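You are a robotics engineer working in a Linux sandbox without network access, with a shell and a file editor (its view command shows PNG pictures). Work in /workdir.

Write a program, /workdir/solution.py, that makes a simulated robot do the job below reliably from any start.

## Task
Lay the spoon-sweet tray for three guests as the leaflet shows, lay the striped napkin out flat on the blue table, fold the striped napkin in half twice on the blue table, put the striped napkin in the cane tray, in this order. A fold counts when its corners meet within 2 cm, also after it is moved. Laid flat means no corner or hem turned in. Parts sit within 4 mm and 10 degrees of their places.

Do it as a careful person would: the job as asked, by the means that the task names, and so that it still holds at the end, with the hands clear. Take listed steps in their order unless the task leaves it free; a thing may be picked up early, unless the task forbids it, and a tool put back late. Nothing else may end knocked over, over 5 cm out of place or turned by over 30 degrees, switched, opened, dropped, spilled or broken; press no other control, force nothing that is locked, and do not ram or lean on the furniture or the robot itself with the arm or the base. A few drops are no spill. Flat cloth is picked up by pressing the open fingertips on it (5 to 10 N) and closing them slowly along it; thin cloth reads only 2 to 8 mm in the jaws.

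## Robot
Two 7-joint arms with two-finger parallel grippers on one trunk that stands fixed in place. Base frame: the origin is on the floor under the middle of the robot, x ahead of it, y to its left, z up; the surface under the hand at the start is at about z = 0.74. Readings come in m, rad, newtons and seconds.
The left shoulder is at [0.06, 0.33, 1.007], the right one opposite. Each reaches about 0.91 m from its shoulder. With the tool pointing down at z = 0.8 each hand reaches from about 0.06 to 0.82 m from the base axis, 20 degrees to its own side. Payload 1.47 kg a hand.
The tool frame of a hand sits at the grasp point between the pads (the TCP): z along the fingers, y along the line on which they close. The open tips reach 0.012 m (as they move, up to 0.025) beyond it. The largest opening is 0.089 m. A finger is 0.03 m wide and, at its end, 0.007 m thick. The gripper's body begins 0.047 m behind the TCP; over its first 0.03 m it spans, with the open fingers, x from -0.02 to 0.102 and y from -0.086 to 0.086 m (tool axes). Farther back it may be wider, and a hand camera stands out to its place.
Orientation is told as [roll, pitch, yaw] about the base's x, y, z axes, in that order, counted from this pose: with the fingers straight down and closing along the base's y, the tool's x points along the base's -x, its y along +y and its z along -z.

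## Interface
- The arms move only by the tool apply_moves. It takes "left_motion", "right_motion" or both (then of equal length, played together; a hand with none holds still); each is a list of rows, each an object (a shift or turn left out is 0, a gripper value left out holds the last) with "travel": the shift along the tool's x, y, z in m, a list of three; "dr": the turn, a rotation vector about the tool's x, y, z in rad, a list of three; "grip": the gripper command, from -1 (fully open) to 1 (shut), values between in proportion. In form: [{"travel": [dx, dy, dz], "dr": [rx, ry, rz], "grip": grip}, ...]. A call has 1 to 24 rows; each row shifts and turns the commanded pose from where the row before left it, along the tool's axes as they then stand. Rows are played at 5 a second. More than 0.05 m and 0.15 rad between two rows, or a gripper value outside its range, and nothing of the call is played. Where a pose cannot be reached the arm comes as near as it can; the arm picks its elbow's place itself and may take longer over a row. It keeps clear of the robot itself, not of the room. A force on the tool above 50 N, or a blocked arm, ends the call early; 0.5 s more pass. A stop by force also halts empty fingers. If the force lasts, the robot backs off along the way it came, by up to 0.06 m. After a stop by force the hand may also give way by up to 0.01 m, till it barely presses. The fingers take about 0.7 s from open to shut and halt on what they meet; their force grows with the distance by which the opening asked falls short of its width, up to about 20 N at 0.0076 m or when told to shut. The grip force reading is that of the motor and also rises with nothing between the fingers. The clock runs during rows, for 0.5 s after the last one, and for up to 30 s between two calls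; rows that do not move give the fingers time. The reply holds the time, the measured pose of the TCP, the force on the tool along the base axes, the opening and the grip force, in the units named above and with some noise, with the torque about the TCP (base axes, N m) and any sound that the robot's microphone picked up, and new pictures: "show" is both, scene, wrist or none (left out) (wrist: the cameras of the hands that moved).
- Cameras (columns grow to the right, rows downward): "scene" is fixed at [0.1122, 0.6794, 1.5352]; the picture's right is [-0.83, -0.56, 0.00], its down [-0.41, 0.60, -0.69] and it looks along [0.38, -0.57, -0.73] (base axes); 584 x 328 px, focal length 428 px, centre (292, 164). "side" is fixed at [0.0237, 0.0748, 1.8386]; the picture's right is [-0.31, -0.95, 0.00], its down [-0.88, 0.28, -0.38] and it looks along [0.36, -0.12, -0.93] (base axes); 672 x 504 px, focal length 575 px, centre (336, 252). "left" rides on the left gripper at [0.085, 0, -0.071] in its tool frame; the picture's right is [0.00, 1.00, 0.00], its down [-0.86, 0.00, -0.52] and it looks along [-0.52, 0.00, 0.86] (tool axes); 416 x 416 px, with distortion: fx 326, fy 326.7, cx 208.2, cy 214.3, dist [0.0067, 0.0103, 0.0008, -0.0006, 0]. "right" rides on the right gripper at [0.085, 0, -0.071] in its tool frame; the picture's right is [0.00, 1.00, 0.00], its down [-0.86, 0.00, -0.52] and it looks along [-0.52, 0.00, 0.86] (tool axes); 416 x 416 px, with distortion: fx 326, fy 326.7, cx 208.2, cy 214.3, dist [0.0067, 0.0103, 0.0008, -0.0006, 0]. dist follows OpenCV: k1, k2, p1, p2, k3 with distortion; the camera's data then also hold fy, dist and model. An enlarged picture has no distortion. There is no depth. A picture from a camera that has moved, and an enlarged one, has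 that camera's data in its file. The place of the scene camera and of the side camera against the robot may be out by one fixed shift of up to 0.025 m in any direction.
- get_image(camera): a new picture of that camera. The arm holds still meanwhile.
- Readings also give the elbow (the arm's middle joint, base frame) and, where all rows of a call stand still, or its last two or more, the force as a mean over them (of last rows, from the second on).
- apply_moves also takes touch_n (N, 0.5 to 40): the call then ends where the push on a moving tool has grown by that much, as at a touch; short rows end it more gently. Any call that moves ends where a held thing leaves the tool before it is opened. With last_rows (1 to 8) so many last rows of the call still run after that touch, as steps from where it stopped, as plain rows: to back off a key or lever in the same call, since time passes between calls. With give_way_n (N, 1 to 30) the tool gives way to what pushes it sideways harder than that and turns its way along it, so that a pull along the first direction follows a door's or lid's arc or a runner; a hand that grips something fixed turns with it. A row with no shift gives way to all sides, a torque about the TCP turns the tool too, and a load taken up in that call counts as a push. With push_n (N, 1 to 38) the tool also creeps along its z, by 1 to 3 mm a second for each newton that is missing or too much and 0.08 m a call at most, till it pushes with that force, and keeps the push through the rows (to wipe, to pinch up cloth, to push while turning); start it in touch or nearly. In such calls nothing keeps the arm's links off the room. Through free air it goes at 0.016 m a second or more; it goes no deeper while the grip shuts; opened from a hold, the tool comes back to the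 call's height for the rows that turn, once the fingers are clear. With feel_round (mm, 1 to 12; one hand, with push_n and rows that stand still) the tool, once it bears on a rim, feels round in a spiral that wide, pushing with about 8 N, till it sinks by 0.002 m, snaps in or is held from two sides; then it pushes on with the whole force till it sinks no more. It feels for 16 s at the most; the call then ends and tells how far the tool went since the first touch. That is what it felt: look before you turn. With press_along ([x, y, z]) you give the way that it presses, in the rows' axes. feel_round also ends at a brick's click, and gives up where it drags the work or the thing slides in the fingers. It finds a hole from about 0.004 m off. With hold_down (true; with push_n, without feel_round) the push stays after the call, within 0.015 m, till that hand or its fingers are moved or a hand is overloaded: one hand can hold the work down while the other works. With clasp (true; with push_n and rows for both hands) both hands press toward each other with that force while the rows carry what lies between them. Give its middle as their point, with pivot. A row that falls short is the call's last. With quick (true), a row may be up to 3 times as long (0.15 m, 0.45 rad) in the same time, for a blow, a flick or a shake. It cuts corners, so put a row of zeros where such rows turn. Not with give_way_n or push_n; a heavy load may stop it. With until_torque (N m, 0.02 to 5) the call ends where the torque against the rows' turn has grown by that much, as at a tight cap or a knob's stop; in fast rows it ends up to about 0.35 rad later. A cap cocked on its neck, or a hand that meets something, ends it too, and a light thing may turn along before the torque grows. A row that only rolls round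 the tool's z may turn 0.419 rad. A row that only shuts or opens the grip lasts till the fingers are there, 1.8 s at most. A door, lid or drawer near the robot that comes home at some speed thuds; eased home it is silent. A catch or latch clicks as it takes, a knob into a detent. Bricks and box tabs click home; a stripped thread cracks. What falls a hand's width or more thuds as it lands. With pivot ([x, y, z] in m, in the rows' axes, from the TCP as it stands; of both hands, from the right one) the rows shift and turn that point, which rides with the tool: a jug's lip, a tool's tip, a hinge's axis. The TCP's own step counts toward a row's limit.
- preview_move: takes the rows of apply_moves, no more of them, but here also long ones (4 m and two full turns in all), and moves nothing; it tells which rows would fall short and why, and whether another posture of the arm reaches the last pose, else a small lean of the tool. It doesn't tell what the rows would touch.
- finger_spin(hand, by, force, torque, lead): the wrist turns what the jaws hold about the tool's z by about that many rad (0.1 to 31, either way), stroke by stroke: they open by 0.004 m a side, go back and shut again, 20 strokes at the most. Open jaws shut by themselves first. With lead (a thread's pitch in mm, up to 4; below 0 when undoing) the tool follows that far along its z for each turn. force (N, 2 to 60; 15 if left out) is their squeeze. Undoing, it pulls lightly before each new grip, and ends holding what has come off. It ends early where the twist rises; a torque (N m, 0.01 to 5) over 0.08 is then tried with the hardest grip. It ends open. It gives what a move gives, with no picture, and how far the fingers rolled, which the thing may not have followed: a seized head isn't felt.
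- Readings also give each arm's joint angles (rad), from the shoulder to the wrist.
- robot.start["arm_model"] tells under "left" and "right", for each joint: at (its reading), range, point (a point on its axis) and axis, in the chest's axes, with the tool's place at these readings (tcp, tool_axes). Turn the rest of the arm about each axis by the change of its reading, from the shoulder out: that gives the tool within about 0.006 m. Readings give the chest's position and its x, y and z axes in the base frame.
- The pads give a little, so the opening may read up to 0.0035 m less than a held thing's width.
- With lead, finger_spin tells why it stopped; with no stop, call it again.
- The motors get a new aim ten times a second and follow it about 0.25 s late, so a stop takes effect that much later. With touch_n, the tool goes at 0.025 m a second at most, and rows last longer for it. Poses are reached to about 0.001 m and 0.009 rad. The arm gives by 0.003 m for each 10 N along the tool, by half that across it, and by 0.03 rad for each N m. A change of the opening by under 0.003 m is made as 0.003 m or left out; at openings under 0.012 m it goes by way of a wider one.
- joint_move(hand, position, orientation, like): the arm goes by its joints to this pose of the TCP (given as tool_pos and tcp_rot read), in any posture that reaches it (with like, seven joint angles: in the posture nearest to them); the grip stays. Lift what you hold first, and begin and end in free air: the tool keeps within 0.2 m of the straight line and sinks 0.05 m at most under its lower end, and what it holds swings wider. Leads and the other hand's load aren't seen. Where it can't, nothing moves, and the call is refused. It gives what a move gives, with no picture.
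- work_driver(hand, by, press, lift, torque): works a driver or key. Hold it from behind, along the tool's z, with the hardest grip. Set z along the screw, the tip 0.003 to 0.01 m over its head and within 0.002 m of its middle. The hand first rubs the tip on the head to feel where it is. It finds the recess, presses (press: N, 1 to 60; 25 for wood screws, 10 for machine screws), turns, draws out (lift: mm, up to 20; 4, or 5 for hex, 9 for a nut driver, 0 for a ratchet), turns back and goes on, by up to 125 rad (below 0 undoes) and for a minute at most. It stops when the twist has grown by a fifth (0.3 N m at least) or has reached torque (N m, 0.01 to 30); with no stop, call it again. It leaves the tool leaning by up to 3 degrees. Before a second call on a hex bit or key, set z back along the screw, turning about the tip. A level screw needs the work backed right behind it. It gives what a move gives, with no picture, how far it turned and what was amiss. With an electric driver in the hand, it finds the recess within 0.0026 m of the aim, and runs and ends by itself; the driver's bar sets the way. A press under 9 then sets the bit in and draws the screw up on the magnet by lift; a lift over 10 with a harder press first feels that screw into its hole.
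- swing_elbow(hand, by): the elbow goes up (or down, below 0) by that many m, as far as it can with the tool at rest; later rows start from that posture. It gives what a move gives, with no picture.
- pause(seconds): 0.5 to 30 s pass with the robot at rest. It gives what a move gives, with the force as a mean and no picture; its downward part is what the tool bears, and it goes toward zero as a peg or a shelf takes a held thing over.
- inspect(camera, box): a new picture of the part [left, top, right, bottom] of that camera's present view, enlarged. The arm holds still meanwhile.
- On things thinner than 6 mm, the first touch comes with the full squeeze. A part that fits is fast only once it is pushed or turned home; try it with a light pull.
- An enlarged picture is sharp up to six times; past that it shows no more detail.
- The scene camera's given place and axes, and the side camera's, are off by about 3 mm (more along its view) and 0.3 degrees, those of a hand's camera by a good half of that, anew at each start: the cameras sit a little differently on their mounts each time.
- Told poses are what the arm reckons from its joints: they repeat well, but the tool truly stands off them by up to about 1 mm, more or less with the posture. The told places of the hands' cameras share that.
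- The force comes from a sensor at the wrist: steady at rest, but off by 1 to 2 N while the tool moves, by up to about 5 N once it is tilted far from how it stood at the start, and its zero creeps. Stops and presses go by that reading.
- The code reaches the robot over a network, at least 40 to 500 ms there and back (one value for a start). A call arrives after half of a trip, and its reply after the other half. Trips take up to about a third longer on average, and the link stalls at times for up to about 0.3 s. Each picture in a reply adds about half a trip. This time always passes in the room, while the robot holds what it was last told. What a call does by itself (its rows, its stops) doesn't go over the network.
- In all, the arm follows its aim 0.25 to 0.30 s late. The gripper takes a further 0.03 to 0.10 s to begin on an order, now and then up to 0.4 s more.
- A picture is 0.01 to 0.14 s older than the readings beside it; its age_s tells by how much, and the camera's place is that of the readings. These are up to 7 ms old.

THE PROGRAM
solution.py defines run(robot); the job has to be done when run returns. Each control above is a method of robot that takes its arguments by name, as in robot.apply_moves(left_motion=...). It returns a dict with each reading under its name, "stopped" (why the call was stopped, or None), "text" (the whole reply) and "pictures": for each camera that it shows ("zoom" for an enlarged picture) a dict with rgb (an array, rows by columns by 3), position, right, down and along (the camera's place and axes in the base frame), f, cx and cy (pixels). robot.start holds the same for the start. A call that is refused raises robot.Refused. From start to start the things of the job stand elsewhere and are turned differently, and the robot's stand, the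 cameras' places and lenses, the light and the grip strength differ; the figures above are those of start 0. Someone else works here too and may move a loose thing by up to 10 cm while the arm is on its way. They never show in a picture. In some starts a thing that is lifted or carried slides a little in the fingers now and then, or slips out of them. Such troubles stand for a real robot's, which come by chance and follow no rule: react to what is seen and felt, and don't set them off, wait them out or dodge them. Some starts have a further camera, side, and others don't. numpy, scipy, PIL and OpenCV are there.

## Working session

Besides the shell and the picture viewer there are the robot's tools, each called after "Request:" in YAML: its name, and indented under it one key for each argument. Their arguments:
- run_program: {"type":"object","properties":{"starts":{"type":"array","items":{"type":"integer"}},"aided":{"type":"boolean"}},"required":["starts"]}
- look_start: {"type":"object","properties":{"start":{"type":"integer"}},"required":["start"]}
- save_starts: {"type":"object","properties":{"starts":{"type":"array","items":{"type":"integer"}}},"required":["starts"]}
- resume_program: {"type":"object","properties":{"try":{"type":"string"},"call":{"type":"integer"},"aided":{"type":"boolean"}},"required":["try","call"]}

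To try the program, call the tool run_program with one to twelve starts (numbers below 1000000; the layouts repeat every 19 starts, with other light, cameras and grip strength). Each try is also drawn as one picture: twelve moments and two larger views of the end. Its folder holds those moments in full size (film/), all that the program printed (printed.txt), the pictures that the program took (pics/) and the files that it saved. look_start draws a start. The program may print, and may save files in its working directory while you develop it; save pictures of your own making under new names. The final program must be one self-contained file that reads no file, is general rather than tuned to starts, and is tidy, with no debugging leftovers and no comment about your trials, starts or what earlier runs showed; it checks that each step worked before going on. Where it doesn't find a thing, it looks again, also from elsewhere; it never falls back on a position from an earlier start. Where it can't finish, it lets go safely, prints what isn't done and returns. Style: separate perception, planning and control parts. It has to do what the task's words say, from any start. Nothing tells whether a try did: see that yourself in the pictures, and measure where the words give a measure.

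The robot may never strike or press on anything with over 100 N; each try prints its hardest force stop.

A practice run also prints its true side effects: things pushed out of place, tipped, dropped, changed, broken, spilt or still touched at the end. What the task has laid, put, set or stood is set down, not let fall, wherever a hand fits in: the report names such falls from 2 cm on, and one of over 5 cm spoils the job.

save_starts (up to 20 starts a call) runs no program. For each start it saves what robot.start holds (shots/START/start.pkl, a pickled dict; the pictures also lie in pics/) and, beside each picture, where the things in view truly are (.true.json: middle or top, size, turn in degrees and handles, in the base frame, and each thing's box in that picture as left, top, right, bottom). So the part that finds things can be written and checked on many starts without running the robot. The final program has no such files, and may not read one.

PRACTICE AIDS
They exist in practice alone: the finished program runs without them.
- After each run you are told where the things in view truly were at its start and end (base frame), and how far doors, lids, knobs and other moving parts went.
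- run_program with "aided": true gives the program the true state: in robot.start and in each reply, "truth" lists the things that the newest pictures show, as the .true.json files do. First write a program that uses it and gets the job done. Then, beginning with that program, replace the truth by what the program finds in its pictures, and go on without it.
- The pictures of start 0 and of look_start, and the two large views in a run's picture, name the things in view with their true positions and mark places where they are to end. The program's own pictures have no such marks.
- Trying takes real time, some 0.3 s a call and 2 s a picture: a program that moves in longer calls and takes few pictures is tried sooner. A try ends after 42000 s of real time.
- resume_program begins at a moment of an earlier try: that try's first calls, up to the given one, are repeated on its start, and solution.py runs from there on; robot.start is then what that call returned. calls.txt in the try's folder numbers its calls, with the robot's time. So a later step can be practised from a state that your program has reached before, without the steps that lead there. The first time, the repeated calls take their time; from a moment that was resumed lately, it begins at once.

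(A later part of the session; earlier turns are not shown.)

```bash
cd /workdir; ls dev; wc -l dev/p*.py; cat dev/build.py; cat dev/p6_napkin.py
```

```text
_var.py
base.py
build.py
cam.py
cl.py
cs.sh
debug.py
ed.py
flat.pk
layouts.pk
lib.py
m1.py
m2.py
m3.py
m4.py
m5.py
m6.py
m7.py
m8.py
maps.py
mk.sh
mock.py
mont.py
moves.py
n1.py
n2.py
n3.py
old
ortho.py
p1_geometry.py
p2_perception.py
p2b_napkin.py
p3_planning.py
p3b_napkin.py
p4_control.py
p5_tray.py
p6_napkin.py
p9_run.py
pk.py
raw.py
snaps.py
state_157.pk
state_221.pk
sum.sh
t1.py
t10.py
t11.py
t12.py
t13.py
t14.py
t15.py
t16.py
t17.py
t18.py
t19.py
t2.py
t20.py
t21.py
t22.py
t22b.py
t23.py
t24.py
t25.py
t26.py
t27.py
t28.py
t29.py
t3.py
t30.py
t31.py
t32.py
t33.py
t34.py
t35.py
t36.py
t4.py
t5.py
t6.py
t7.py
t8.py
t9.py
tickets
x_measure.py
x_survey.py
xa.py
xb.py
xc.py
xd.py
xe.py
xf.py
xg.py
xh.py
xlib.py
xlib2.py
xr.py
xw.py
  167 dev/p1_geometry.py
  435 dev/p2_perception.py
  149 dev/p2b_napkin.py
  154 dev/p3_planning.py
  355 dev/p3b_napkin.py
  209 dev/p4_control.py
  217 dev/p5_tray.py
  300 dev/p6_napkin.py
   12 dev/p9_run.py
    7 dev/pk.py
 2005 total
import sys,glob,re
args=sys.argv[1:]
src=''.join(open(f).read() for f in sorted(glob.glob('/workdir/dev/p[0-9]*.py'),key=lambda f:f.replace('_','0')))
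if 'final' in args:
    src=re.sub(r'(?m)^\s*note\(.*\)\n','',src)
else:
    for a in args: src+='\n'+open(a).read()
    src+=open('/workdir/dev/debug.py').read()
open('/workdir/solution.py','w').write(src)
compile(src,'solution.py','exec')


OPT = dict(rounds=22, run=0.02, dip=0.008, wipe=5, gap=0.0016, again=False)


class NapkinFolder:
    """Spreads the napkin, folds it twice and lays it in the cane tray."""

    def __init__(self, bench):
        self.bench, self.arms, self.scene = bench, bench.arms, bench.scene
        self.site = self.basket_home = self.spine = self.doubted = None
        self.last_held, self.wiped, self.last_share, self.stalls = [], [], None, 0

    def tidy_away(self):
        self.make_room()
        try:
            self.fold_and_stow()
        finally:
            persist("the cane tray is not back in its place", self.slide_basket, self.basket_home)

    def fold_and_stow(self):
        """Goes on from each shape that looks right, and back to spreading from any other."""
        folds = 0
        for _ in range(OPT['rounds']):
            cloth = self.view()
            try:
                if not cloth.lies_folded(folds):
                    folds = 0
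                    self.flatten(cloth)
                elif folds < 2:
                    self.fold(cloth, folds)
                    folds += 1
                elif OPT['again']:
                    folds = 0
                    self.stow(cloth)
                    note('ALL DONE')
                    self.fetch(stripes_in(self.find_basket(), self.scene))
                else:
                    return self.stow(cloth)
            except Setback as setback:
                note('SETBACK', setback)
                continue
        raise Trouble("the napkin is not " + ("laid flat and folded", "folded twice", "in the cane tray")[folds])

    def make_room(self):
        """Chooses where the napkin is to lie, and slides the cane tray away from there for the time being."""
        bench, scene = self.bench, self.scene
        bench.take_turn("right")
        bench.calibrate("right", scene.basket)
        others = [solid for solid in scene.solids() if solid is not scene.basket]
        self.site, self.basket_home = plan_site(scene.table, others), scene.basket.xy.copy()
        note('SITE', self.site.xy, self.site.yaw)
        aside = scene.basket.xy + plan_shift(scene.basket, self.site, scene.table, others)
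        persist("the cane tray is in the napkin's way", self.slide_basket, aside)

    def find_basket(self):
        bench, scene = self.bench, self.scene
        bench.take_turn("right")
        bench.travel("right", overview_pose("right", scene.basket.xy, 0.33), MAX_OPENING)
        view = bench.look("right")
        if not scene.refresh(view, scene.basket):
            bench.survey()
            raise Setback("the cane tray is not where it was")
        return view

    def slide_basket(self, goal):
        arms, bench, basket = self.arms, self.bench, self.scene.basket
        for _ in range(3):
            self.find_basket()
            basket = self.scene.basket
            shift = goal - basket.xy
            if np.linalg.norm(shift) < 0.012:
                return
            grasp = rim_grasp(basket, shift, [solid for solid in self.scene.solids() if solid is not basket])
            bench.travel("right", grasp.at_height(0.08), 0.022)
            arms.go("right", grasp.at_height(0.055))
            if arms.go("right", grasp, touch_n=5) == "done":
                arms.set_opening(["right"], 0.0, rows=4)
                note('RIM', arms.opening("right"), shift)
                if arms.opening("right") > 0.003:
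                    arms.go("right", arms.pose("right").moved(shift), speed=0.1)
                    basket.xy = basket.xy + arms.pose("right").xy - grasp.xy
                arms.set_opening(["right"], 0.016)
            arms.go("right", arms.pose("right").at_height(0.09))
        raise Setback("it does not follow the hand")

    def view(self):
        """Looks down on the napkin, from other places again until all of it is in the picture."""
        bench, scene = self.bench, self.scene
        for turn in (0.0, 0.0, 0.7, -0.7, 0.0):
            bench.take_turn("right")
            bench.travel("right", overview_pose("right", scene.napkin, 0.46, turn), MAX_OPENING)
            self.arms.unwind("right")
            cloth = Cloth([bench.look("right")], Grid.around(scene.napkin, 0.3, 0.001), scene)
            if cloth.found:
                scene.napkin = cloth.centre
            else:
                bench.survey()
            if cloth.whole:
                note('CLOTH', cloth, self.arms.robot.n)
                return cloth
        raise Trouble("the napkin is not to be seen in full")

    def touch_down(self, hand):
        """Lowers the fingertips until they touch close over the table."""
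        for _ in range(3):
            self.arms.go(hand, self.arms.pose(hand).at_height(0.015), speed=0.02, touch_n=2)
            if self.arms.pose(hand).height < TIP_LENGTH + 0.007:
                break

    def work_jaws(self, shifts, opening, push, rows):
        """Opens or shuts jaws that press on the table, while the hands shift over it."""
        arms = self.arms
        for hand in shifts:
            self.touch_down(hand)
        ramps = {hand: np.linspace(grip_command(arms.opening(hand)), grip_command(opening), rows + 1)[1:] for hand in shifts}
        steps = {hand: [*(shift @ arms.pose(hand).R[:2, :2] / rows).tolist(), 0.0] for hand, shift in shifts.items()}
        arms.play({hand: [STILL] * int(push / 5 + 1) + [{"grip": float(grip), "travel": steps[hand]} for grip in ramp]
                   for hand, ramp in ramps.items()}, push_n=push)

    def come_over(self, cloth, poses, opening):
        """Brings the hands close over poses on the cloth, if it still lies as it was seen."""
        hands = sorted(poses, reverse=True)
        for hand in hands:
            self.bench.travel(hand, poses[hand].at_height(0.13 if reach_margin(hand, poses[hand]) > 0.02 else 0.075), opening)
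        if cloth and not cloth.same_as(self.doubted) and not cloth.agrees_with(self.bench.look(hands[0]), self.scene):
            self.doubted = cloth
            raise Setback("it was moved")
        self.doubted = None
        self.arms.follow({hand: [poses[hand].at_height(0.042)] for hand in hands}, speed=0.12)

    def pinch_up(self, cloth, carry, thickness=0.0006):
        """Pinches the cloth where a carry begins."""
        arms, hands, style = self.arms, list(carry.pinches), next(iter(carry.pinches.values())).style
        self.come_over(cloth, {hand: carry.start_pose(hand) for hand in hands}, style.opening)
        self.work_jaws({hand: pinch.shift for hand, pinch in carry.pinches.items()}, 0.0, style.push, round(style.opening / 0.005))
        for _ in range(3):
            unshut = [hand for hand in hands if arms.squeeze(hand) < 10]
            if unshut:
                arms.set_opening(unshut, 0.0, rows=1, push_n=style.push)
        note('PINCH', *['%s%.1f' % (hand[0], 1000 * arms.opening(hand)) for hand in hands], carry.margin, style)
        if min(arms.opening(hand) for hand in hands) < thickness:
            self.undo_pinches(carry)
            raise Setback("the jaws missed it")

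    def undo_pinches(self, carry):
        """Opens the jaws on the table, so that the cloth between the fingers lies flat again."""
        shifts = {hand: -turn2(self.arms.pose(hand).yaw - carry.start_pose(hand).yaw) @ pinch.shift
                  for hand, pinch in carry.pinches.items()}
        self.work_jaws(shifts, next(iter(carry.pinches.values())).style.opening, 3, 6)
        self.rise(shifts)

    def rise(self, hands):
        self.arms.follow({hand: [self.arms.pose(hand).moved(up=0.07)] for hand in hands}, speed=0.15)

    def trace(self, carry, lines, speed=0.15):
        """Takes the hands along lines, also on from where a call ended early."""
        ways = carry.poses(lines)
        lead = next(iter(ways))
        while ways[lead]:
            outcome = self.arms.follow(ways, speed)
            if outcome in ("done", "blocked"):
                break
            note('TRACE', outcome)
            nearest = np.argmin([dist(pose.p, self.arms.pose(lead).p) for pose in ways[lead]])
            ways = {hand: way[max(nearest, 1):] for hand, way in ways.items()}

    def stretch(self, carry):
        """Draws the hands apart until the hem between them is taut, and gives the span at which it just is not."""
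        arms = self.arms
        arms.follow(carry.poses(carry.down[:1]), speed=0.012, touch_n=2)
        tips = [arms.pose(hand).p + TIP_LENGTH * arms.pose(hand).R[:, 2] for hand in HANDS]
        taut = (arms.force("right") - arms.force("left")) @ unit(tips[0] - tips[1]) / 2
        note('SPAN', carry.up[-1].span, dist(*tips), taut)
        return dist(*tips) - 0.003 - 0.001 * np.clip(taut, 0, 10)

    def flatten(self, cloth):
        """Wipes a flaw out of a napkin that is nearly flat, turns it over where that did not help, and spreads any other."""
        flaw = cloth.flaw()
        if cloth.share > 0.94 and DEEPEST_FLAWS[0] <= flaw.depth < 0.028:
            wipe = plan_wipe(flaw, self.scene.solids())
            if wipe.margin > 0 and all(dist(flaw.xy, spot) > 0.04 for spot in self.wiped):
                return self.wipe(cloth, flaw, wipe)
            hems = [hem for hem in hems_of(cloth) if dist(hem.middle, flaw.xy) > 0.24]
            turning = plan_turning(cloth, hems, self.site, self.scene.table, self.scene.solids())
            if turning and turning.margin > -0.002:
                return self.turn_over(cloth, turning)
        self.spread(cloth)

    def wipe(self, cloth, flaw, wipe):
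        arms, hand = self.arms, wipe.hand
        note('WIPE', hand, flaw, wipe.margin)
        self.bench.take_turn(hand)
        self.come_over(cloth, {hand: wipe.poses[0]}, WIPE_OPENINGS[0])
        self.touch_down(hand)
        rows = [dict(row_between(a, b), grip=grip_command(opening))
                for a, b, opening in zip(wipe.poses, wipe.poses[1:], WIPE_OPENINGS[1:])]
        arms.play({hand: [STILL] * 4 + rows}, push_n=OPT['wipe'])
        note('TORQUE', np.dot(arms.readings[hand + '_ft_torque'], np.append(turn2(np.pi / 2) @ flaw.outward, 0)), arms.pose(hand).lean @ flaw.outward, wipe.poses[-1].lean @ flaw.outward)
        self.rise([hand])
        note('TORQUE0', np.dot(arms.readings[hand + '_ft_torque'], np.append(turn2(np.pi / 2) @ flaw.outward, 0)))
        self.wiped.append(flaw.xy)

    def turn_over(self, cloth, carry):
        """Lays the napkin with its free hem upside down, for the next spreading to take it by that hem."""
        note('FLIP', carry.down[-1], carry.margin)
        self.pinch_up(cloth, carry)
        self.trace(carry, carry.up + carry.down)
        self.undo_pinches(carry)
        self.scene.napkin, self.last_held, self.wiped, self.last_share = self.site.xy, [carry.down[2].end(hand) for hand in HANDS], [], 0.4

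    def spread(self, cloth):
        """Lays the napkin out by two of its tips, or else by one. Where that brings no gain, the pinch is varied."""
        first, self.wiped = self.last_share is None, []
        self.stalls = 0 if first or cloth.share > min(self.last_share + 0.06, 0.85) else self.stalls + 1
        self.last_share = cloth.share
        style = OTHER_STYLES[(self.stalls - 1) % len(OTHER_STYLES)] if self.stalls else PLAIN
        carry = None if first or self.stalls % 4 == 3 else self.choose_spreading(cloth, style)
        if carry:
            self.pinch_up(cloth, carry)
            self.last_held = [carry.down[-1].end(hand) for hand in HANDS]
            self.trace(carry, carry.up, 0.18)
            span = self.stretch(carry)
            self.trace(carry, [replace(line, span=span) for line in carry.down])
        else:
            tip = max(cloth.tips(), key=lambda tip: min(tip.turn, 1.0) + 2 * tip.likeness * (not first) - 8 * dist(tip.xy, (0.2, 0.0)))
            carry = plan_tug(cloth, tip, style, 0.3 if self.stalls > 1 or cloth.share < 0.3 else 0.0, self.site, self.scene.solids())
            note('TUG', tip, carry.down[0], carry.margin)
            self.pinch_up(cloth, carry)
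            self.last_held = []
            self.trace(carry, carry.up + carry.down, 0.15)
        self.undo_pinches(carry)
        self.scene.napkin = self.site.xy

    def choose_spreading(self, cloth, style):
        """The carry by the likeliest hem that both hands reach, rather not the one that was held last."""
        def merit(pair):
            again = sum(any(dist(tip.xy, spot) < 0.07 for spot in self.last_held) for tip in pair)
            return edge_merit(cloth, *pair) - 0.3 * again

        pairs = [pair for pair in itertools.permutations(cloth.tips(), 2) if merit(pair) > -0.5
                 and abs(wrap(Line.between(pair[0].xy, pair[1].xy).yaw - self.site.yaw)) < 2.1]
        for left, right in sorted(pairs, key=merit, reverse=True):
            carry = plan_spreading(cloth, left, right, style, self.site, self.scene.solids())
            note('EDGE', left, right, merit((left, right)), carry.margin)
            if carry.margin > -0.002:
                return carry

    def fold(self, cloth, folds):
        carry = plan_fold(cloth, FOLD_STYLES[folds], self.site, self.scene.table, self.scene.solids())
        if not carry:
            self.spread(cloth)
            raise Setback("it lies out of reach")
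        note('FOLD', carry.up[0], carry.down[-1], carry.margin)
        self.pinch_up(cloth, carry)
        self.trace(carry, carry.up + carry.down, 0.12)
        self.release(carry)

    def release(self, carry):
        """Draws the leaning fingers off the spine of a fold."""
        arms = self.arms
        arms.set_opening(HANDS, 0.012 + max(map(arms.opening, HANDS)), rows=3)
        arms.follow({hand: [pose.at(pose.p - 0.035 * pose.R[:, 2]), pose.at(pose.p - 0.05 * pose.R[:, 2] + 0.06 * UP)]
                     for hand, pose in zip(HANDS, map(arms.pose, HANDS))}, speed=0.1)
        arms.set_opening(HANDS, 0.04)
        self.spine = bearing(carry.down[-1].middle - carry.down[0].middle)
        self.scene.napkin, self.last_held, self.wiped, self.last_share = carry.down[-1].middle - 0.05 * heading(self.spine), [], [], 1.0

    def stow(self, cloth):
        scene = self.scene

        def planned():
            return plan_stowing(cloth, self.spine, scene.basket, [solid for solid in scene.solids() if solid is not scene.basket])

        self.find_basket()
        carry = planned()
        note('STOW', carry.down[-1], carry.margin)
        self.pinch_up(cloth, carry, 0.003)
        self.trace(carry, carry.up, 0.1)
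        before = scene.basket.xy
        hanging = Thing(Kind("napkin", (0.03, 0.07), 0.0, 0.1), carry.up[-1].middle, carry.up[-1].yaw, 0.04)
        scene.refresh(self.bench.look("right"), scene.basket, [hanging], least_shift=0.012)
        if dist(before, scene.basket.xy) > 0:
            carry = planned()
            self.trace(carry, carry.up[-1:], 0.1)
        self.trace(carry, carry.down, 0.1)
        self.undo_pinches(carry)
        stripes = stripes_in(self.find_basket(), scene)
        note('SNAP stowed', self.arms.robot.n, stripes and (stripes.kind.half, scene.basket.inward(stripes.xy)))
        if not lies_stowed(stripes, scene.basket):
            self.fetch(stripes)
            raise Setback("it does not lie folded in the cane tray")

    def fetch(self, stripes):
        """Takes the napkin back to its site, if it lies on the cane tray."""
        if stripes:
            carry = plan_fetching(stripes, self.scene.basket, self.site, self.scene.solids())
            self.pinch_up(None, carry)
            self.trace(carry, carry.up + carry.down)
            self.undo_pinches(carry)
```

```bash
cd /workdir; cat dev/p3b_napkin.py; cat dev/p2b_napkin.py
```

```text
FINGERTIP = patch(np.linspace(-0.014, 0.014, 15), np.linspace(0.0005, 0.0065, 4))
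STOW_OPENING = 0.06
WIPE_OPENINGS = np.linspace(0.01, 0.066, 12)
TIP_LENGTH = 0.025


@dataclass
class Style:
    """A way to pinch: a light push well inside the edge takes the top layer alone, a firm one takes all.
    `cover` is the share of each fingertip that lies on the cloth; `turn` turns the jaws from across a hem to along it."""
    opening: float
    push: float
    cover: float = 1.0
    inset: float = 0.0
    turn: float = 0.0


PLAIN = Style(0.038, 6, 0.55)
OTHER_STYLES = [Style(0.038, 3, inset=0.004), Style(0.038, 4, 0.5, turn=np.pi / 2), PLAIN,
                Style(0.044, 3, inset=0.025), Style(0.05, 7, inset=0.012)]
FOLD_STYLES = [Style(0.037, 7), Style(0.04, 12)]


def plan_site(table, solids):
    """Where the napkin can lie flat with room round it and in reach of both hands."""
    ground, grid = Grid((0.05, -0.75), (0.95, 0.55), 0.002), Grid((0.3, -0.5), (0.7, 0.3), 0.004)
    free = 0.01 - table.gap(ground.xy)
    for solid in solids:
        free = np.minimum(free, solid.gap(ground.xy) - 0.2 * np.clip(solid.lift + solid.kind.height - 0.04, 0, 0.12))
    steps, best = np.linspace(-0.5, 0.5, 14) * NAPKIN_SIDE, None
    for yaw in np.arange(-0.4, 0.7, 0.05):
        site = Thing(NAPKIN, np.zeros(2), yaw)
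        room = ground.read(free, grid.xy[:, :, None] + site.outward(patch(steps, steps))).min(-1)
        reach = np.ones(grid.shape)
        for hand, end in itertools.product(HANDS, (-1, 1)):
            out = np.linalg.norm(grid.xy + site.outward((end * 0.13, SIDE[hand] * 0.12)) - SHOULDER[hand][:2], axis=-1)
            reach = np.minimum(reach, np.minimum(0.70 - out, out - 0.24))
        merit = np.minimum(room, 0.03) + 0.05 * room + 0.2 * np.minimum(reach, 0.1) + np.minimum(reach, 0.02) - 0.02 * abs(yaw)
        cell = np.unravel_index(merit.argmax(), grid.shape)
        if best is None or merit[cell] > best[0]:
            best = merit[cell], Thing(NAPKIN, grid.xy[cell], yaw)
    return best[1]


def overview_pose(hand, spot, distance, turn=0.0):
    """A pose that looks straight down on a spot, or at a slant where that is out of reach."""
    yaw = bearing(spot - SHOULDER[hand][:2]) + np.pi + turn
    poses = [viewing_pose(lifted(spot, 0), distance, yaw, slant, 0.1) for slant in (0.1, 0.0, 0.2, -0.1, 0.3, -0.2, -0.35)]
    return max(poses, key=lambda pose: min(reach_margin(hand, pose), 0.02))


def plan_shift(basket, site, table, solids):
    """The shortest way to slide the cane tray well clear of the napkin's site."""
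    shifts = [length * heading(angle) for length in np.arange(0, 0.3, 0.01) for angle in np.arange(-2.4, -0.4, 0.15)]

    def room(shift):
        edge = np.vstack([Thing(BASKET, basket.xy + part * shift, basket.yaw).corners() for part in (0.5, 1.0)])
        return min(site.gap(edge[len(edge) // 2:]).min() - 0.08, 2 * (0.03 - table.gap(edge).max()),
                   0.66 - dist(basket.xy + shift, SHOULDER["right"][:2]),
                   *(solid.gap(edge).min() - 0.01 for solid in solids), 0.0)

    return max(shifts, key=room)


def rim_grasp(basket, shift, solids):
    """The pose with the jaws astride a wall of the cane tray that is best in reach before and after a shift."""
    def merit(pose):
        ends = [pose, pose.moved(shift)]
        return (min(*(reach_margin("right", end) for end in ends), 0.04) - 0.03 * abs(unit(pose.xy - basket.xy) @ turn2(np.pi / 2) @ unit(shift))
                + min(clearance(ends, hand_points(0.03), solids).min(), 0.02))

    return max((Pose(lifted(basket.xy + 0.092 * heading(wall), 0.037), wall + turn)
                for wall in basket.yaw + np.arange(4) * np.pi / 2 for turn in (-np.pi / 2, np.pi / 2)), key=merit)


def fingertips_at(hand, xy, height, yaw, lean):
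    """The pose with the shut fingertips at a point, leaning along the arm as far as its reach asks for."""
    out, best = unit(xy - SHOULDER[hand][:2]), None
    for extra in sorted(np.linspace(-0.7, 0.7, 15), key=abs) if height > 0.03 else (0.0,):
        pose = Pose([0, 0, 0], yaw, lean + extra * out)
        pose = pose.at(lifted(xy, height) - TIP_LENGTH * pose.R[:, 2])
        margin = reach_margin(hand, pose)
        if best is None or margin > best[0]:
            best = margin, pose
        if margin > 0.02:
            break
    return best[1]


@dataclass
class Line:
    """The level line between the hands' fingertips. Its yaw is the way ahead, with the left hand on the left;
    `tilt` leans the fingers that way. A line without span is one hand's place."""
    middle: np.ndarray
    yaw: float
    span: float
    height: float = 0.0
    tilt: float = 0.0

    @staticmethod
    def between(left, right):
        return Line((left + right) / 2, bearing(left - right) - np.pi / 2, dist(left, right))

    def end(self, hand):
        return self.middle + SIDE[hand] * self.span / 2 * heading(self.yaw + np.pi / 2)

    def moved(self, ahead, height, tilt=0.0):
        return replace(self, middle=self.middle + ahead * heading(self.yaw), height=height, tilt=tilt)

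    def pose(self, hand, turn):
        return fingertips_at(hand, self.end(hand), self.height, self.yaw + turn, self.tilt * heading(self.yaw))


def hoist(first, last):
    """Lines that lead from the table up to where the cloth hangs, rising before they go across."""
    return [Line(first.middle + (last.middle - first.middle) * t ** 1.5, first.yaw + (last.yaw - first.yaw) * t ** 1.5,
                 first.span, first.height + (last.height - first.height) * np.sin(t * np.pi / 2))
            for t in np.linspace(0, 1, 7)[1:]]


def touching_down(last, way, length, run, dip=0.008):
    """The two lines between which hanging cloth first touches the table, while it is already on its way."""
    lower = last.moved(-way * (length - dip + run - 0.007), length - dip)
    return [lower.moved(-way * 2.3 * (dip + 0.014), length + 0.014), lower]


def drape(last, way, length, run, dip=0.008):
    """Lines along which cloth of a length, hanging from the hands, is drawn onto the table in the way ahead (1)
    or back (-1), and is drawn on by `run` to straighten it."""
    return touching_down(last, way, length, run, dip) + [
        last.moved(-way * 0.035, 0.035, last.tilt), last.moved(0, last.height + 0.012, last.tilt), last]


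@dataclass
class Pinch:
    """Where open jaws press on the cloth, and how the hand moves while they shut."""
    xy: np.ndarray
    closing: np.ndarray
    style: Style
    shift: np.ndarray = (0.0, 0.0)


def pinch_near(cloth, xy, closing, style):
    """The spot nearest to a point at which both open fingertips lie on the cloth."""
    spots = xy + patch(*[np.arange(-0.07, 0.07, 0.0015)] * 2)
    axes = np.array([turn2(np.pi / 2) @ closing, closing])
    tips = [spots[:, None] + side * (FINGERTIP + (0, style.opening / 2)) @ axes for side in (-1, 1)]
    covered = np.min([(cloth.grid.read(cloth.inside, tip) > style.inset).mean(1) for tip in tips], 0)
    return spots[(np.linalg.norm(spots - xy, axis=1) + np.maximum(style.cover - covered, 0)).argmin()]


@dataclass
class Carry:
    """Cloth is pinched, taken up along some lines and laid down along others; `turns` are the tools' yaws on a line."""
    pinches: dict
    turns: dict
    up: list
    down: list
    margin: float

    def start_pose(self, hand):
        return Pose(lifted(self.pinches[hand].xy, TIP_LENGTH), bearing(self.pinches[hand].closing) + np.pi / 2)

    def poses(self, lines):
        return {hand: [line.pose(hand, turn) for line in lines] for hand, turn in self.turns.items()}


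def plan_carry(pinches, first, up, down, solids):
    """Turns each tool the way round that leaves the most room to its joints, to the things about and to the other arm."""
    options, best = {hand: [] for hand in pinches}, None
    for (hand, pinch), sign in itertools.product(pinches.items(), (1, -1)):
        turn = bearing(sign * pinch.closing) + np.pi / 2 - first.yaw
        poses = [Pose(lifted(pinch.xy, TIP_LENGTH), first.yaw + turn)] + [line.pose(hand, turn) for line in up + down]
        twists = np.array([arm_posture(hand, pose)[2] for pose in poses])
        swept = poses[:1] + [a.mix(b, t) for a, b in zip(poses, poses[1:]) for t in np.arange(1, 0, -0.03 / max(dist(a.p, b.p), 0.03))]
        margin = min(*(reach_margin(hand, pose) for pose in poses), 2 - np.abs(np.diff(twists)).max(initial=0),
                     clearance(swept, hand_points(pinch.style.opening), solids).min() + 0.005)
        options[hand].append((replace(pinch, closing=sign * pinch.closing), turn, poses, margin, np.abs(twists - np.pi).max()))
    for choice in itertools.product(*options.values()):
        chosen, turns, tracks, margins, twists = zip(*choice)
        apart = [arms_apart(dict(zip(pinches, poses))) - 0.004 for poses in zip(*tracks) if len(poses) == 2]
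        margin = min([*margins, *apart])
        merit = min(margin, 0.015) - 0.001 * sum(twists)
        if best is None or merit > best[0]:
            best = merit, Carry(dict(zip(pinches, chosen)), dict(zip(pinches, turns)), up, down, margin)
    return best[1]


def plan_tug(cloth, tip, style, hanging, site, solids):
    """One hand draws a tip of the napkin across its site: low over the table, or with a length of it hanging."""
    across = turn2(np.pi / 2) @ tip.outward
    pinch, carries = Pinch(pinch_near(cloth, tip.xy, across, replace(style, cover=style.cover ** 2)), across, style), []
    first = Line(pinch.xy, bearing(tip.outward), 0.0)
    for swing, radius in itertools.product((1.1, 1.4, 0.7, 1.8, 0.0, -0.7, -1.4, -1.8, 2.4, -2.4), (0.14, 0.1)):
        last = Line(site.xy + radius * heading(first.yaw + swing), first.yaw + (1 if hanging else 0.6) * swing, 0.0, 0.006)
        down = drape(last, 1, hanging, 0.0) if hanging else [replace(last, height=0.025), last]
        up = hoist(first, down[0]) if hanging else [replace(first, height=0.025)]
        carries.append(plan_carry({"right": pinch}, first, up, down, solids))
        if carries[-1].margin > 0.008:
            break
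    return max(carries, key=lambda carry: carry.margin)


def hem_pinches(cloth, hem, style):
    """Pinches that plough up the ends of a hem, the line that the hands then hold,
    the way ahead (1) or back (-1) that leads out of the napkin, and how much of it will hang."""
    way, pinches = -np.sign((cloth.centre - hem.middle) @ heading(hem.yaw)), {}
    for hand in HANDS:
        inward = -way * heading(hem.yaw + way * SIDE[hand] * style.turn)
        pinches[hand] = Pinch(pinch_near(cloth, hem.end(hand), inward, style), inward, style, inward * style.opening / 2)
    first = Line.between(*(pinches[hand].xy + pinches[hand].shift for hand in HANDS))
    return pinches, first, way, NAPKIN_SIDE - style.opening * np.cos(style.turn) - style.inset - 0.005


def plan_spreading(cloth, left, right, style, site, solids, face=1):
    """Both hands take two tips, let the napkin hang from them, and draw it onto its site."""
    (pinches, first, way, hanging), carries = hem_pinches(cloth, Line.between(left.xy, right.xy), style), []
    way *= face
    for run, aside in ((0.04, 0.0), (0.02, 0.0), (0.0, 0.0), (0.0, 0.025)):
        last = Line(site.outward((way * (hanging - NAPKIN_SIDE / 2), aside)), first.yaw + wrap(site.yaw - first.yaw), first.span, 0.004)
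        down = drape(last, way, hanging, run)
        widest = [replace(line, span=NAPKIN_SIDE + 0.006) for line in down]
        carries.append(plan_carry(pinches, first, hoist(first, down[0]), widest, solids))
        if carries[-1].margin > 0.008:
            break
    return max(carries, key=lambda carry: carry.margin)


@dataclass
class Wipe:
    """The poses in which, as the jaws open, one finger keeps pressing on its spot and the other skims outward."""
    hand: str
    poses: list
    margin: float


def plan_wipe(flaw, solids):
    anchor, wipes = lifted(flaw.xy - 0.073 * flaw.outward, 0.001), []
    for hand, side in itertools.product(HANDS[::-1], (1, -1)):
        poses = []
        for opening in WIPE_OPENINGS:
            lean = flaw.outward * np.arcsin(OPT['gap'] / (opening + 0.007))
            pose = Pose([0, 0, 0], bearing(side * flaw.outward) - np.pi / 2, lean)
            poses.append(pose.at(anchor - pose.R @ (0.0, -side * (opening / 2 + 0.007), tip_length(opening))))
        margin = min(*(room_alone(hand, pose.moved(up=up)) for pose in poses[::len(poses) - 1] for up in (0.0, 0.05)),
                     *(clearance([pose], hand_points(opening), solids)[0] for pose, opening in zip(poses, WIPE_OPENINGS)))
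        wipes.append(Wipe(hand, poses, margin))
    return max(wipes, key=lambda wipe: min(wipe.margin, 0.01))


def edge_merit(cloth, a, b):
    """How likely two tips are the ends of one of the napkin's hems."""
    length, ahead = dist(a.xy, b.xy), turn2(np.pi / 2) @ unit(b.xy - a.xy)
    across = (cloth.outline - a.xy) @ ahead
    beyond = min(across.max(), -across.min())
    if length < 0.12:
        return -np.inf
    return (sum(tip.likeness + 0.5 * min(tip.turn, 1.4) for tip in (a, b)) - 25 * beyond
            - 6 * max(NAPKIN_SIDE - 0.005 - length, 0) - 30 * max(length - NAPKIN_SIDE - 0.012, 0))


def hems_of(cloth):
    """The sides of a four-cornered outline, each both ways round."""
    corners = cloth.corners()
    return [Line.between(corners[k], corners[k - step]) for k in range(4) for step in (1, 3)]


def plan_turning(cloth, hems, site, table, solids):
    """Both hands let the napkin hang by one of these hems, lay its lower part down on its face,
    and the rest back over that."""
    carries = []
    for hem, shift in itertools.product(hems, patch((0.0, -0.04, 0.04), (0.02, -0.01))):
        pinches, first, way, hanging = hem_pinches(cloth, replace(hem, span=hem.span - 0.008), PLAIN)
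        if abs(wrap(first.yaw - site.yaw)) < 2.2:
            middle, upper = Line(site.outward(shift), first.yaw + wrap(site.yaw - first.yaw), first.span), hanging - 0.17
            turning = middle.moved(-way * 0.115, upper + 0.004)
            down = touching_down(turning.moved(-way * upper, 0), -way, hanging, 0.04) + [
                turning, middle.moved(-way * 0.03, 0.03), middle.moved(0, 0.018), middle.moved(0, 0.008)]
            carries.append(plan_carry(pinches, first, hoist(first, down[0]), down, solids))
            if carries[-1].margin > 0.006:
                break
    return max(carries, key=lambda carry: carry.margin, default=None)


def fold_pinches(line, style):
    return {hand: Pinch(line.end(hand), heading(line.yaw), style) for hand in HANDS}


def middle_lines(cloth):
    """The lines that the napkin can be folded along, each both ways round, with the length of the halves."""
    corners = cloth.frame()
    middles = (corners + np.roll(corners, -1, 0)) / 2
    lines = [(Line.between(middles[k], middles[k - 2]), dist(middles[k - 1], middles[k - 3]) / 2) for k in range(4)]
    return [(replace(line, span=line.span - (0.016 if line.span > 0.75 * NAPKIN_SIDE else 0.008)), length)
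            for line, length in lines if line.span < 2.4 * length]


def plan_fold(cloth, style, site, table, solids):
    """Both hands pinch up the ends of a middle line, let the halves hang together, and draw them onto the table:
    on the left of the site, where both hands reach, and turned so that they can take the next middle line."""
    options, best = [], None
    for first, length in middle_lines(cloth):
        if abs(wrap(first.yaw - site.yaw)) < 2.2 and plan_carry(fold_pinches(first, style), first, [], [], solids).margin > -0.005:
            options += [(first, length, *choice) for choice in itertools.product(
                np.linspace(-1.75, 1.75, 15), (-1, 1), patch((0.0, 0.04, -0.04), (0.06, 0.1, 0.02)), (1.0, 0.7))]
    for first, length, swing, way, shift, part in sorted(options, key=lambda o: abs(o[2]) + 8 * (1 - o[5]) + 10 * dist(o[4], (0, 0.06))):
        half = Thing(Kind("napkin", (length / 2, first.span / 2 + 0.008), 0.0, 0.0), site.outward(shift), first.yaw + swing)
        ground = np.vstack([half.corners(), half.corners() - way * (OPT['run'] + OPT['dip']) * np.append(heading(half.yaw), 0)])
        margin = min(-table.gap(half.corners()).max() - 0.005, *(solid.gap(ground).min() - 0.01 for solid in solids))
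        if best and margin < min(best.margin, 0.01):
            continue
        if first.span > 0.75 * NAPKIN_SIDE:
            lines = [Line(half.xy, half.yaw + turn, length - 0.008) for turn in (-np.pi / 2, np.pi / 2)]
            margin = min(margin, max(plan_carry(fold_pinches(line, style), line, [], [], solids).margin for line in lines) - 0.005)
        if best and margin < min(best.margin, 0.01):
            continue
        hanging, raised = length - style.opening / 2, replace(first, height=0.1)
        last = Line(half.outward((way * (hanging - length / 2), 0)), half.yaw, first.span - 0.003, 0.008, -way * 0.5 * part)
        down = drape(last, way, hanging, OPT["run"], OPT["dip"])
        carry = plan_carry(fold_pinches(first, style), first, [raised] + hoist(raised, down[0])[1::2], down, solids)
        carry.margin = min(carry.margin, margin)
        if best is None or carry.margin > best.margin:
            best = carry
        if best.margin > 0.008:
            break
    return best


def plan_stowing(cloth, spine, basket, solids):
    """One hand ploughs up the middle of the last fold's spine, which lies in a known way from the napkin's middle,
    and draws the napkin into the cane tray."""
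    box = cloth.box()
    yaw = spine + wrap(box.yaw - spine, np.pi / 2)
    ahead, hanging, carries = heading(yaw), NAPKIN_SIDE / 2 + 0.003 - STOW_OPENING, []
    hem = (cloth.outline - box.xy) @ np.array([ahead, heading(yaw + np.pi / 2)]).T
    edge = box.xy + hem[np.abs(hem[:, 1]) < 0.015, 0].max() * ahead
    pinch = Pinch(edge + (0.003 - STOW_OPENING / 2) * ahead, -ahead, Style(STOW_OPENING, 8), -ahead * STOW_OPENING / 2)
    first = Line(pinch.xy + pinch.shift, yaw, 0.0)
    for turn in sorted(wrap(basket.yaw - yaw, np.pi / 2) + np.arange(-2, 3) * np.pi / 2, key=abs):
        last = Line(basket.xy + (hanging - NAPKIN_SIDE / 4 + 0.008) * heading(yaw + turn), yaw + turn, 0.0, 0.01)
        down = drape(last, 1, hanging + 0.005, 0.02)
        up = [replace(first, height=0.05), replace(first, height=0.14), replace(down[0], height=0.14)]
        carries.append(plan_carry({"right": pinch}, first, up, down, solids))
    return max(carries, key=lambda carry: min(carry.margin, 0.01))


def plan_fetching(stripes, basket, site, solids):
    """One hand lifts the napkin out of the cane tray by any part, and draws it onto its site."""
    xy = basket.outward(np.clip(basket.inward(stripes.xy), -0.04, 0.04))
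    first = Line(xy, bearing(site.xy - xy), 0.0)
    down = drape(Line(site.xy + 0.08 * heading(first.yaw), first.yaw, 0.0, 0.006), 1, 0.18, 0.0)
    pinch = Pinch(xy, heading(basket.yaw), Style(0.05, 10))
    return plan_carry({"right": pinch}, first, [replace(first, height=0.25)], down, [solid for solid in solids if solid is not basket])


NAPKIN_SIDE = 0.27
NAPKIN = Kind("napkin", (NAPKIN_SIDE / 2, NAPKIN_SIDE / 2), 0.0, 0.002, period=np.pi / 2)
SHORTEST_SIDES = np.array([(0.26, 0.26), (0.122, 0.255), (0.12, 0.12)])
LONGEST_SIDES = np.array([(0.29, 0.29), (0.15, 0.292), (0.152, 0.158)])
DEEPEST_FLAWS = (0.0085, 0.016, 0.016)
STRIPE_FROM_HEM = {True: 0.0445, False: 0.032}
REDNESS = np.array([1.0, -1.0, 0.0])


def is_cloth(colour):
    return colour @ WARMTH > 0.3


@dataclass
class Tip:
    """A place where the napkin's outline juts out: the way it points, the angle that the outline turns by,
    and how much it looks like one of the napkin's own corners."""
    xy: np.ndarray
    outward: np.ndarray
    turn: float
    likeness: float


@dataclass
class Flaw:
    """A place on the napkin's proper outline, and how far inside of it the cloth ends."""
    xy: np.ndarray
    outward: np.ndarray
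    depth: float


class Cloth:
    """The napkin as views from above show it: the patch of warm colour on the table that has the most red in it."""

    def __init__(self, views, grid, scene):
        self.grid = grid
        in_picture = colour_field(views, grid, 0.001, lambda colour: 1) > 0
        views = [view.without(scene.solids()) for view in views]
        warm = colour_field(views, grid, 0.001, is_cloth) * (scene.table.gap(grid.xy) < -0.002)
        self.red = colour_field(views, grid, 0.001, lambda colour: np.clip((colour @ REDNESS - 0.5) / 0.4, 0, 1))
        labels, count = ndimage.label(ndimage.binary_opening(warm > 0.5, iterations=2))
        reds = ndimage.sum_labels(self.red, labels, np.arange(1, count + 2))
        self.mask = ndimage.binary_fill_holes(labels == reds.argmax() + 1)
        self.share = self.mask.sum() * (grid.cell / NAPKIN_SIDE) ** 2
        self.found = self.share > 0.08
        self.whole = self.found and in_picture[ndimage.binary_dilation(self.mask, iterations=3)].all()
        self.inside = (ndimage.distance_transform_edt(self.mask) - ndimage.distance_transform_edt(~self.mask)) * grid.cell
        if self.found:
            self.centre = grid.xy[self.mask].mean(0)
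            self.outline = grid.xy[self.mask & ~ndimage.binary_erosion(self.mask)]

    def box(self):
        return box_round(self.outline)

    def corners(self):
        """The outline's four outermost points, counterclockwise."""
        ways = heading(self.box().yaw + (np.arange(4) + 0.5) * np.pi / 2)
        return self.outline[(self.outline @ ways).argmax(0)]

    def tips(self):
        """The places that stay outermost over a wide range of directions, counterclockwise."""
        ways = heading(np.arange(120) * np.pi / 60)
        outermost, tips = self.outline[(self.outline @ ways).argmax(0)], []
        close = np.linalg.norm(outermost[:, None] - outermost, axis=-1) < 0.008
        while close.sum(1).max() >= 8:
            group = close[close.sum(1).argmax()].copy()
            outward = unit(ways[:, group].sum(1))
            xy = self.outline[(self.outline @ outward).argmax()]
            tips.append(Tip(xy, outward, group.sum() * np.pi / 60, self.corner_likeness(xy)))
            close[group] = close[:, group] = False
        return sorted(tips, key=lambda tip: bearing(tip.outward))

    def corner_likeness(self, xy):
        """How well two hems at a right angle, with the first stripe at its proper distance, fit at a point."""
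        spots = xy + patch((-0.002, 0, 0.002), (-0.002, 0, 0.002))
        angles, short, best = np.arange(0, 2 * np.pi, 0.06), np.linspace(0.003, 0.024, 6), 0.0
        cloth, red = self.mask.astype(np.float32), self.red
        for red_hem, mirror in itertools.product((True, False), (1, -1)):
            stripe = STRIPE_FROM_HEM[red_hem]
            long = np.linspace(0.003, stripe + 0.005, 10)
            tests = [(1 - cloth, patch(short - 0.004, (-0.003, -0.007))), (1 - cloth, patch((-0.003, -0.007), long - 0.004)),
                     (cloth, patch(short, 0.002)), (cloth, patch(0.002, long)),
                     (cloth - red, patch(short[:4], np.linspace(0.008, stripe - 0.01, 4))),
                     (red, patch(short[:4], (stripe - 0.003, stripe + 0.003))),
                     (0.3 + 0.7 * red if red_hem else 1 - red, patch(short, 0.0015))]
            axes = np.stack([heading(angles).T, mirror * heading(angles + np.pi / 2).T], 1)
            shares = [self.grid.read(layer, spots[:, None, None] + points @ axes).mean(-1) for layer, points in tests]
            best = max(best, np.prod(shares, 0).max())
        return best

    def frame(self):
        """The points where straight lines along the four sides meet."""
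        corners, lines = self.corners(), []
        for a, b in zip(corners, np.roll(corners, -1, 0)):
            along, across = ((self.outline - a) @ turn2(bearing(b - a))).T
            on_side = (np.abs(along - dist(a, b) / 2) < 0.43 * dist(a, b) + 0.002) & (np.abs(across) < 0.05)
            along, across, slope, offset = along[on_side], across[on_side], 0.0, np.median(across[on_side])
            for _ in range(6):
                slope, offset = np.polyfit(along, across, 1, w=1 / np.hypot(1, (across - slope * along - offset) / 0.002))
            normal = turn2(bearing(b - a)) @ (-slope, 1)
            lines.append((*normal, normal @ a + offset))
        pairs = [np.array([lines[k - 1], lines[k]]) for k in range(4)]
        return np.array([np.linalg.lstsq(pair[:, :2], pair[:, 2], rcond=None)[0] for pair in pairs])

    def flaws(self):
        """The places where the napkin falls short of its frame, the worst first."""
        frame, flaws = self.frame(), []
        spots = np.vstack(np.linspace(frame, np.roll(frame, 1, 0), 40))
        while len(spots):
            worst = spots[self.grid.read(self.inside, spots).argmin()]
            ranges = np.linalg.norm(self.outline - worst, axis=1)
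            near = self.outline[ranges < 1.15 * ranges.min() + 1e-4].mean(0)
            flaws.append(Flaw(worst, unit(unit(worst - near) + unit(worst - self.centre)), -self.grid.read(self.inside, worst)))
            spots = spots[np.linalg.norm(spots - worst, axis=1) > 0.07]
        return flaws

    def flaw(self):
        return self.flaws()[0]

    def lies_folded(self, folds):
        """Whether the outline is that of the napkin folded so many times, with no corner or hem turned in."""
        sides = np.array([np.sort(np.linalg.norm(four - np.roll(four, 1, 0), axis=1)) for four in (self.corners(), self.frame())])
        return ((sides > SHORTEST_SIDES[folds].repeat(2)).all() and (sides < LONGEST_SIDES[folds].repeat(2)).all()
                and self.flaw().depth < DEEPEST_FLAWS[folds])

    def same_as(self, other):
        return other is not None and np.abs(other.grid.read(other.inside, self.outline)).mean() < 0.004

    def agrees_with(self, view, scene):
        """Whether a closer view still shows the napkin's edge where it was."""
        colour, seen = view.without(scene.solids()).sample(lifted(self.grid.xy, 0.001))
        band = seen & (np.abs(np.abs(self.inside) - 0.012) < 0.005) & (scene.table.gap(self.grid.xy) < -0.005)
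        return band.sum() < 300 or (is_cloth(colour) == self.mask)[band].mean() > (0.85 if self.share > 0.9 else 0.72)


def stripes_in(view, scene):
    """The smallest rectangle round the napkin's stripes near the cane tray, or None if none lie in that tray."""
    grid = Grid.around(scene.basket.xy, 0.16, 0.001)
    view = view.without([solid for solid in scene.solids() if solid is not scene.basket])
    red = grid.xy[ndimage.binary_opening(colour_field([view], grid, 0.01, lambda colour: colour @ REDNESS > 1.0) > 0.5, iterations=2)]
    if (scene.basket.gap(red) < -0.01).sum() > 200:
        return box_round(red)


def lies_stowed(stripes, basket):
    return (stripes is not None and basket.gap(stripes.corners()).max() < 0.0
            and 0.045 < min(stripes.kind.half) and abs(max(stripes.kind.half) - NAPKIN_SIDE / 4) < 0.011)
```

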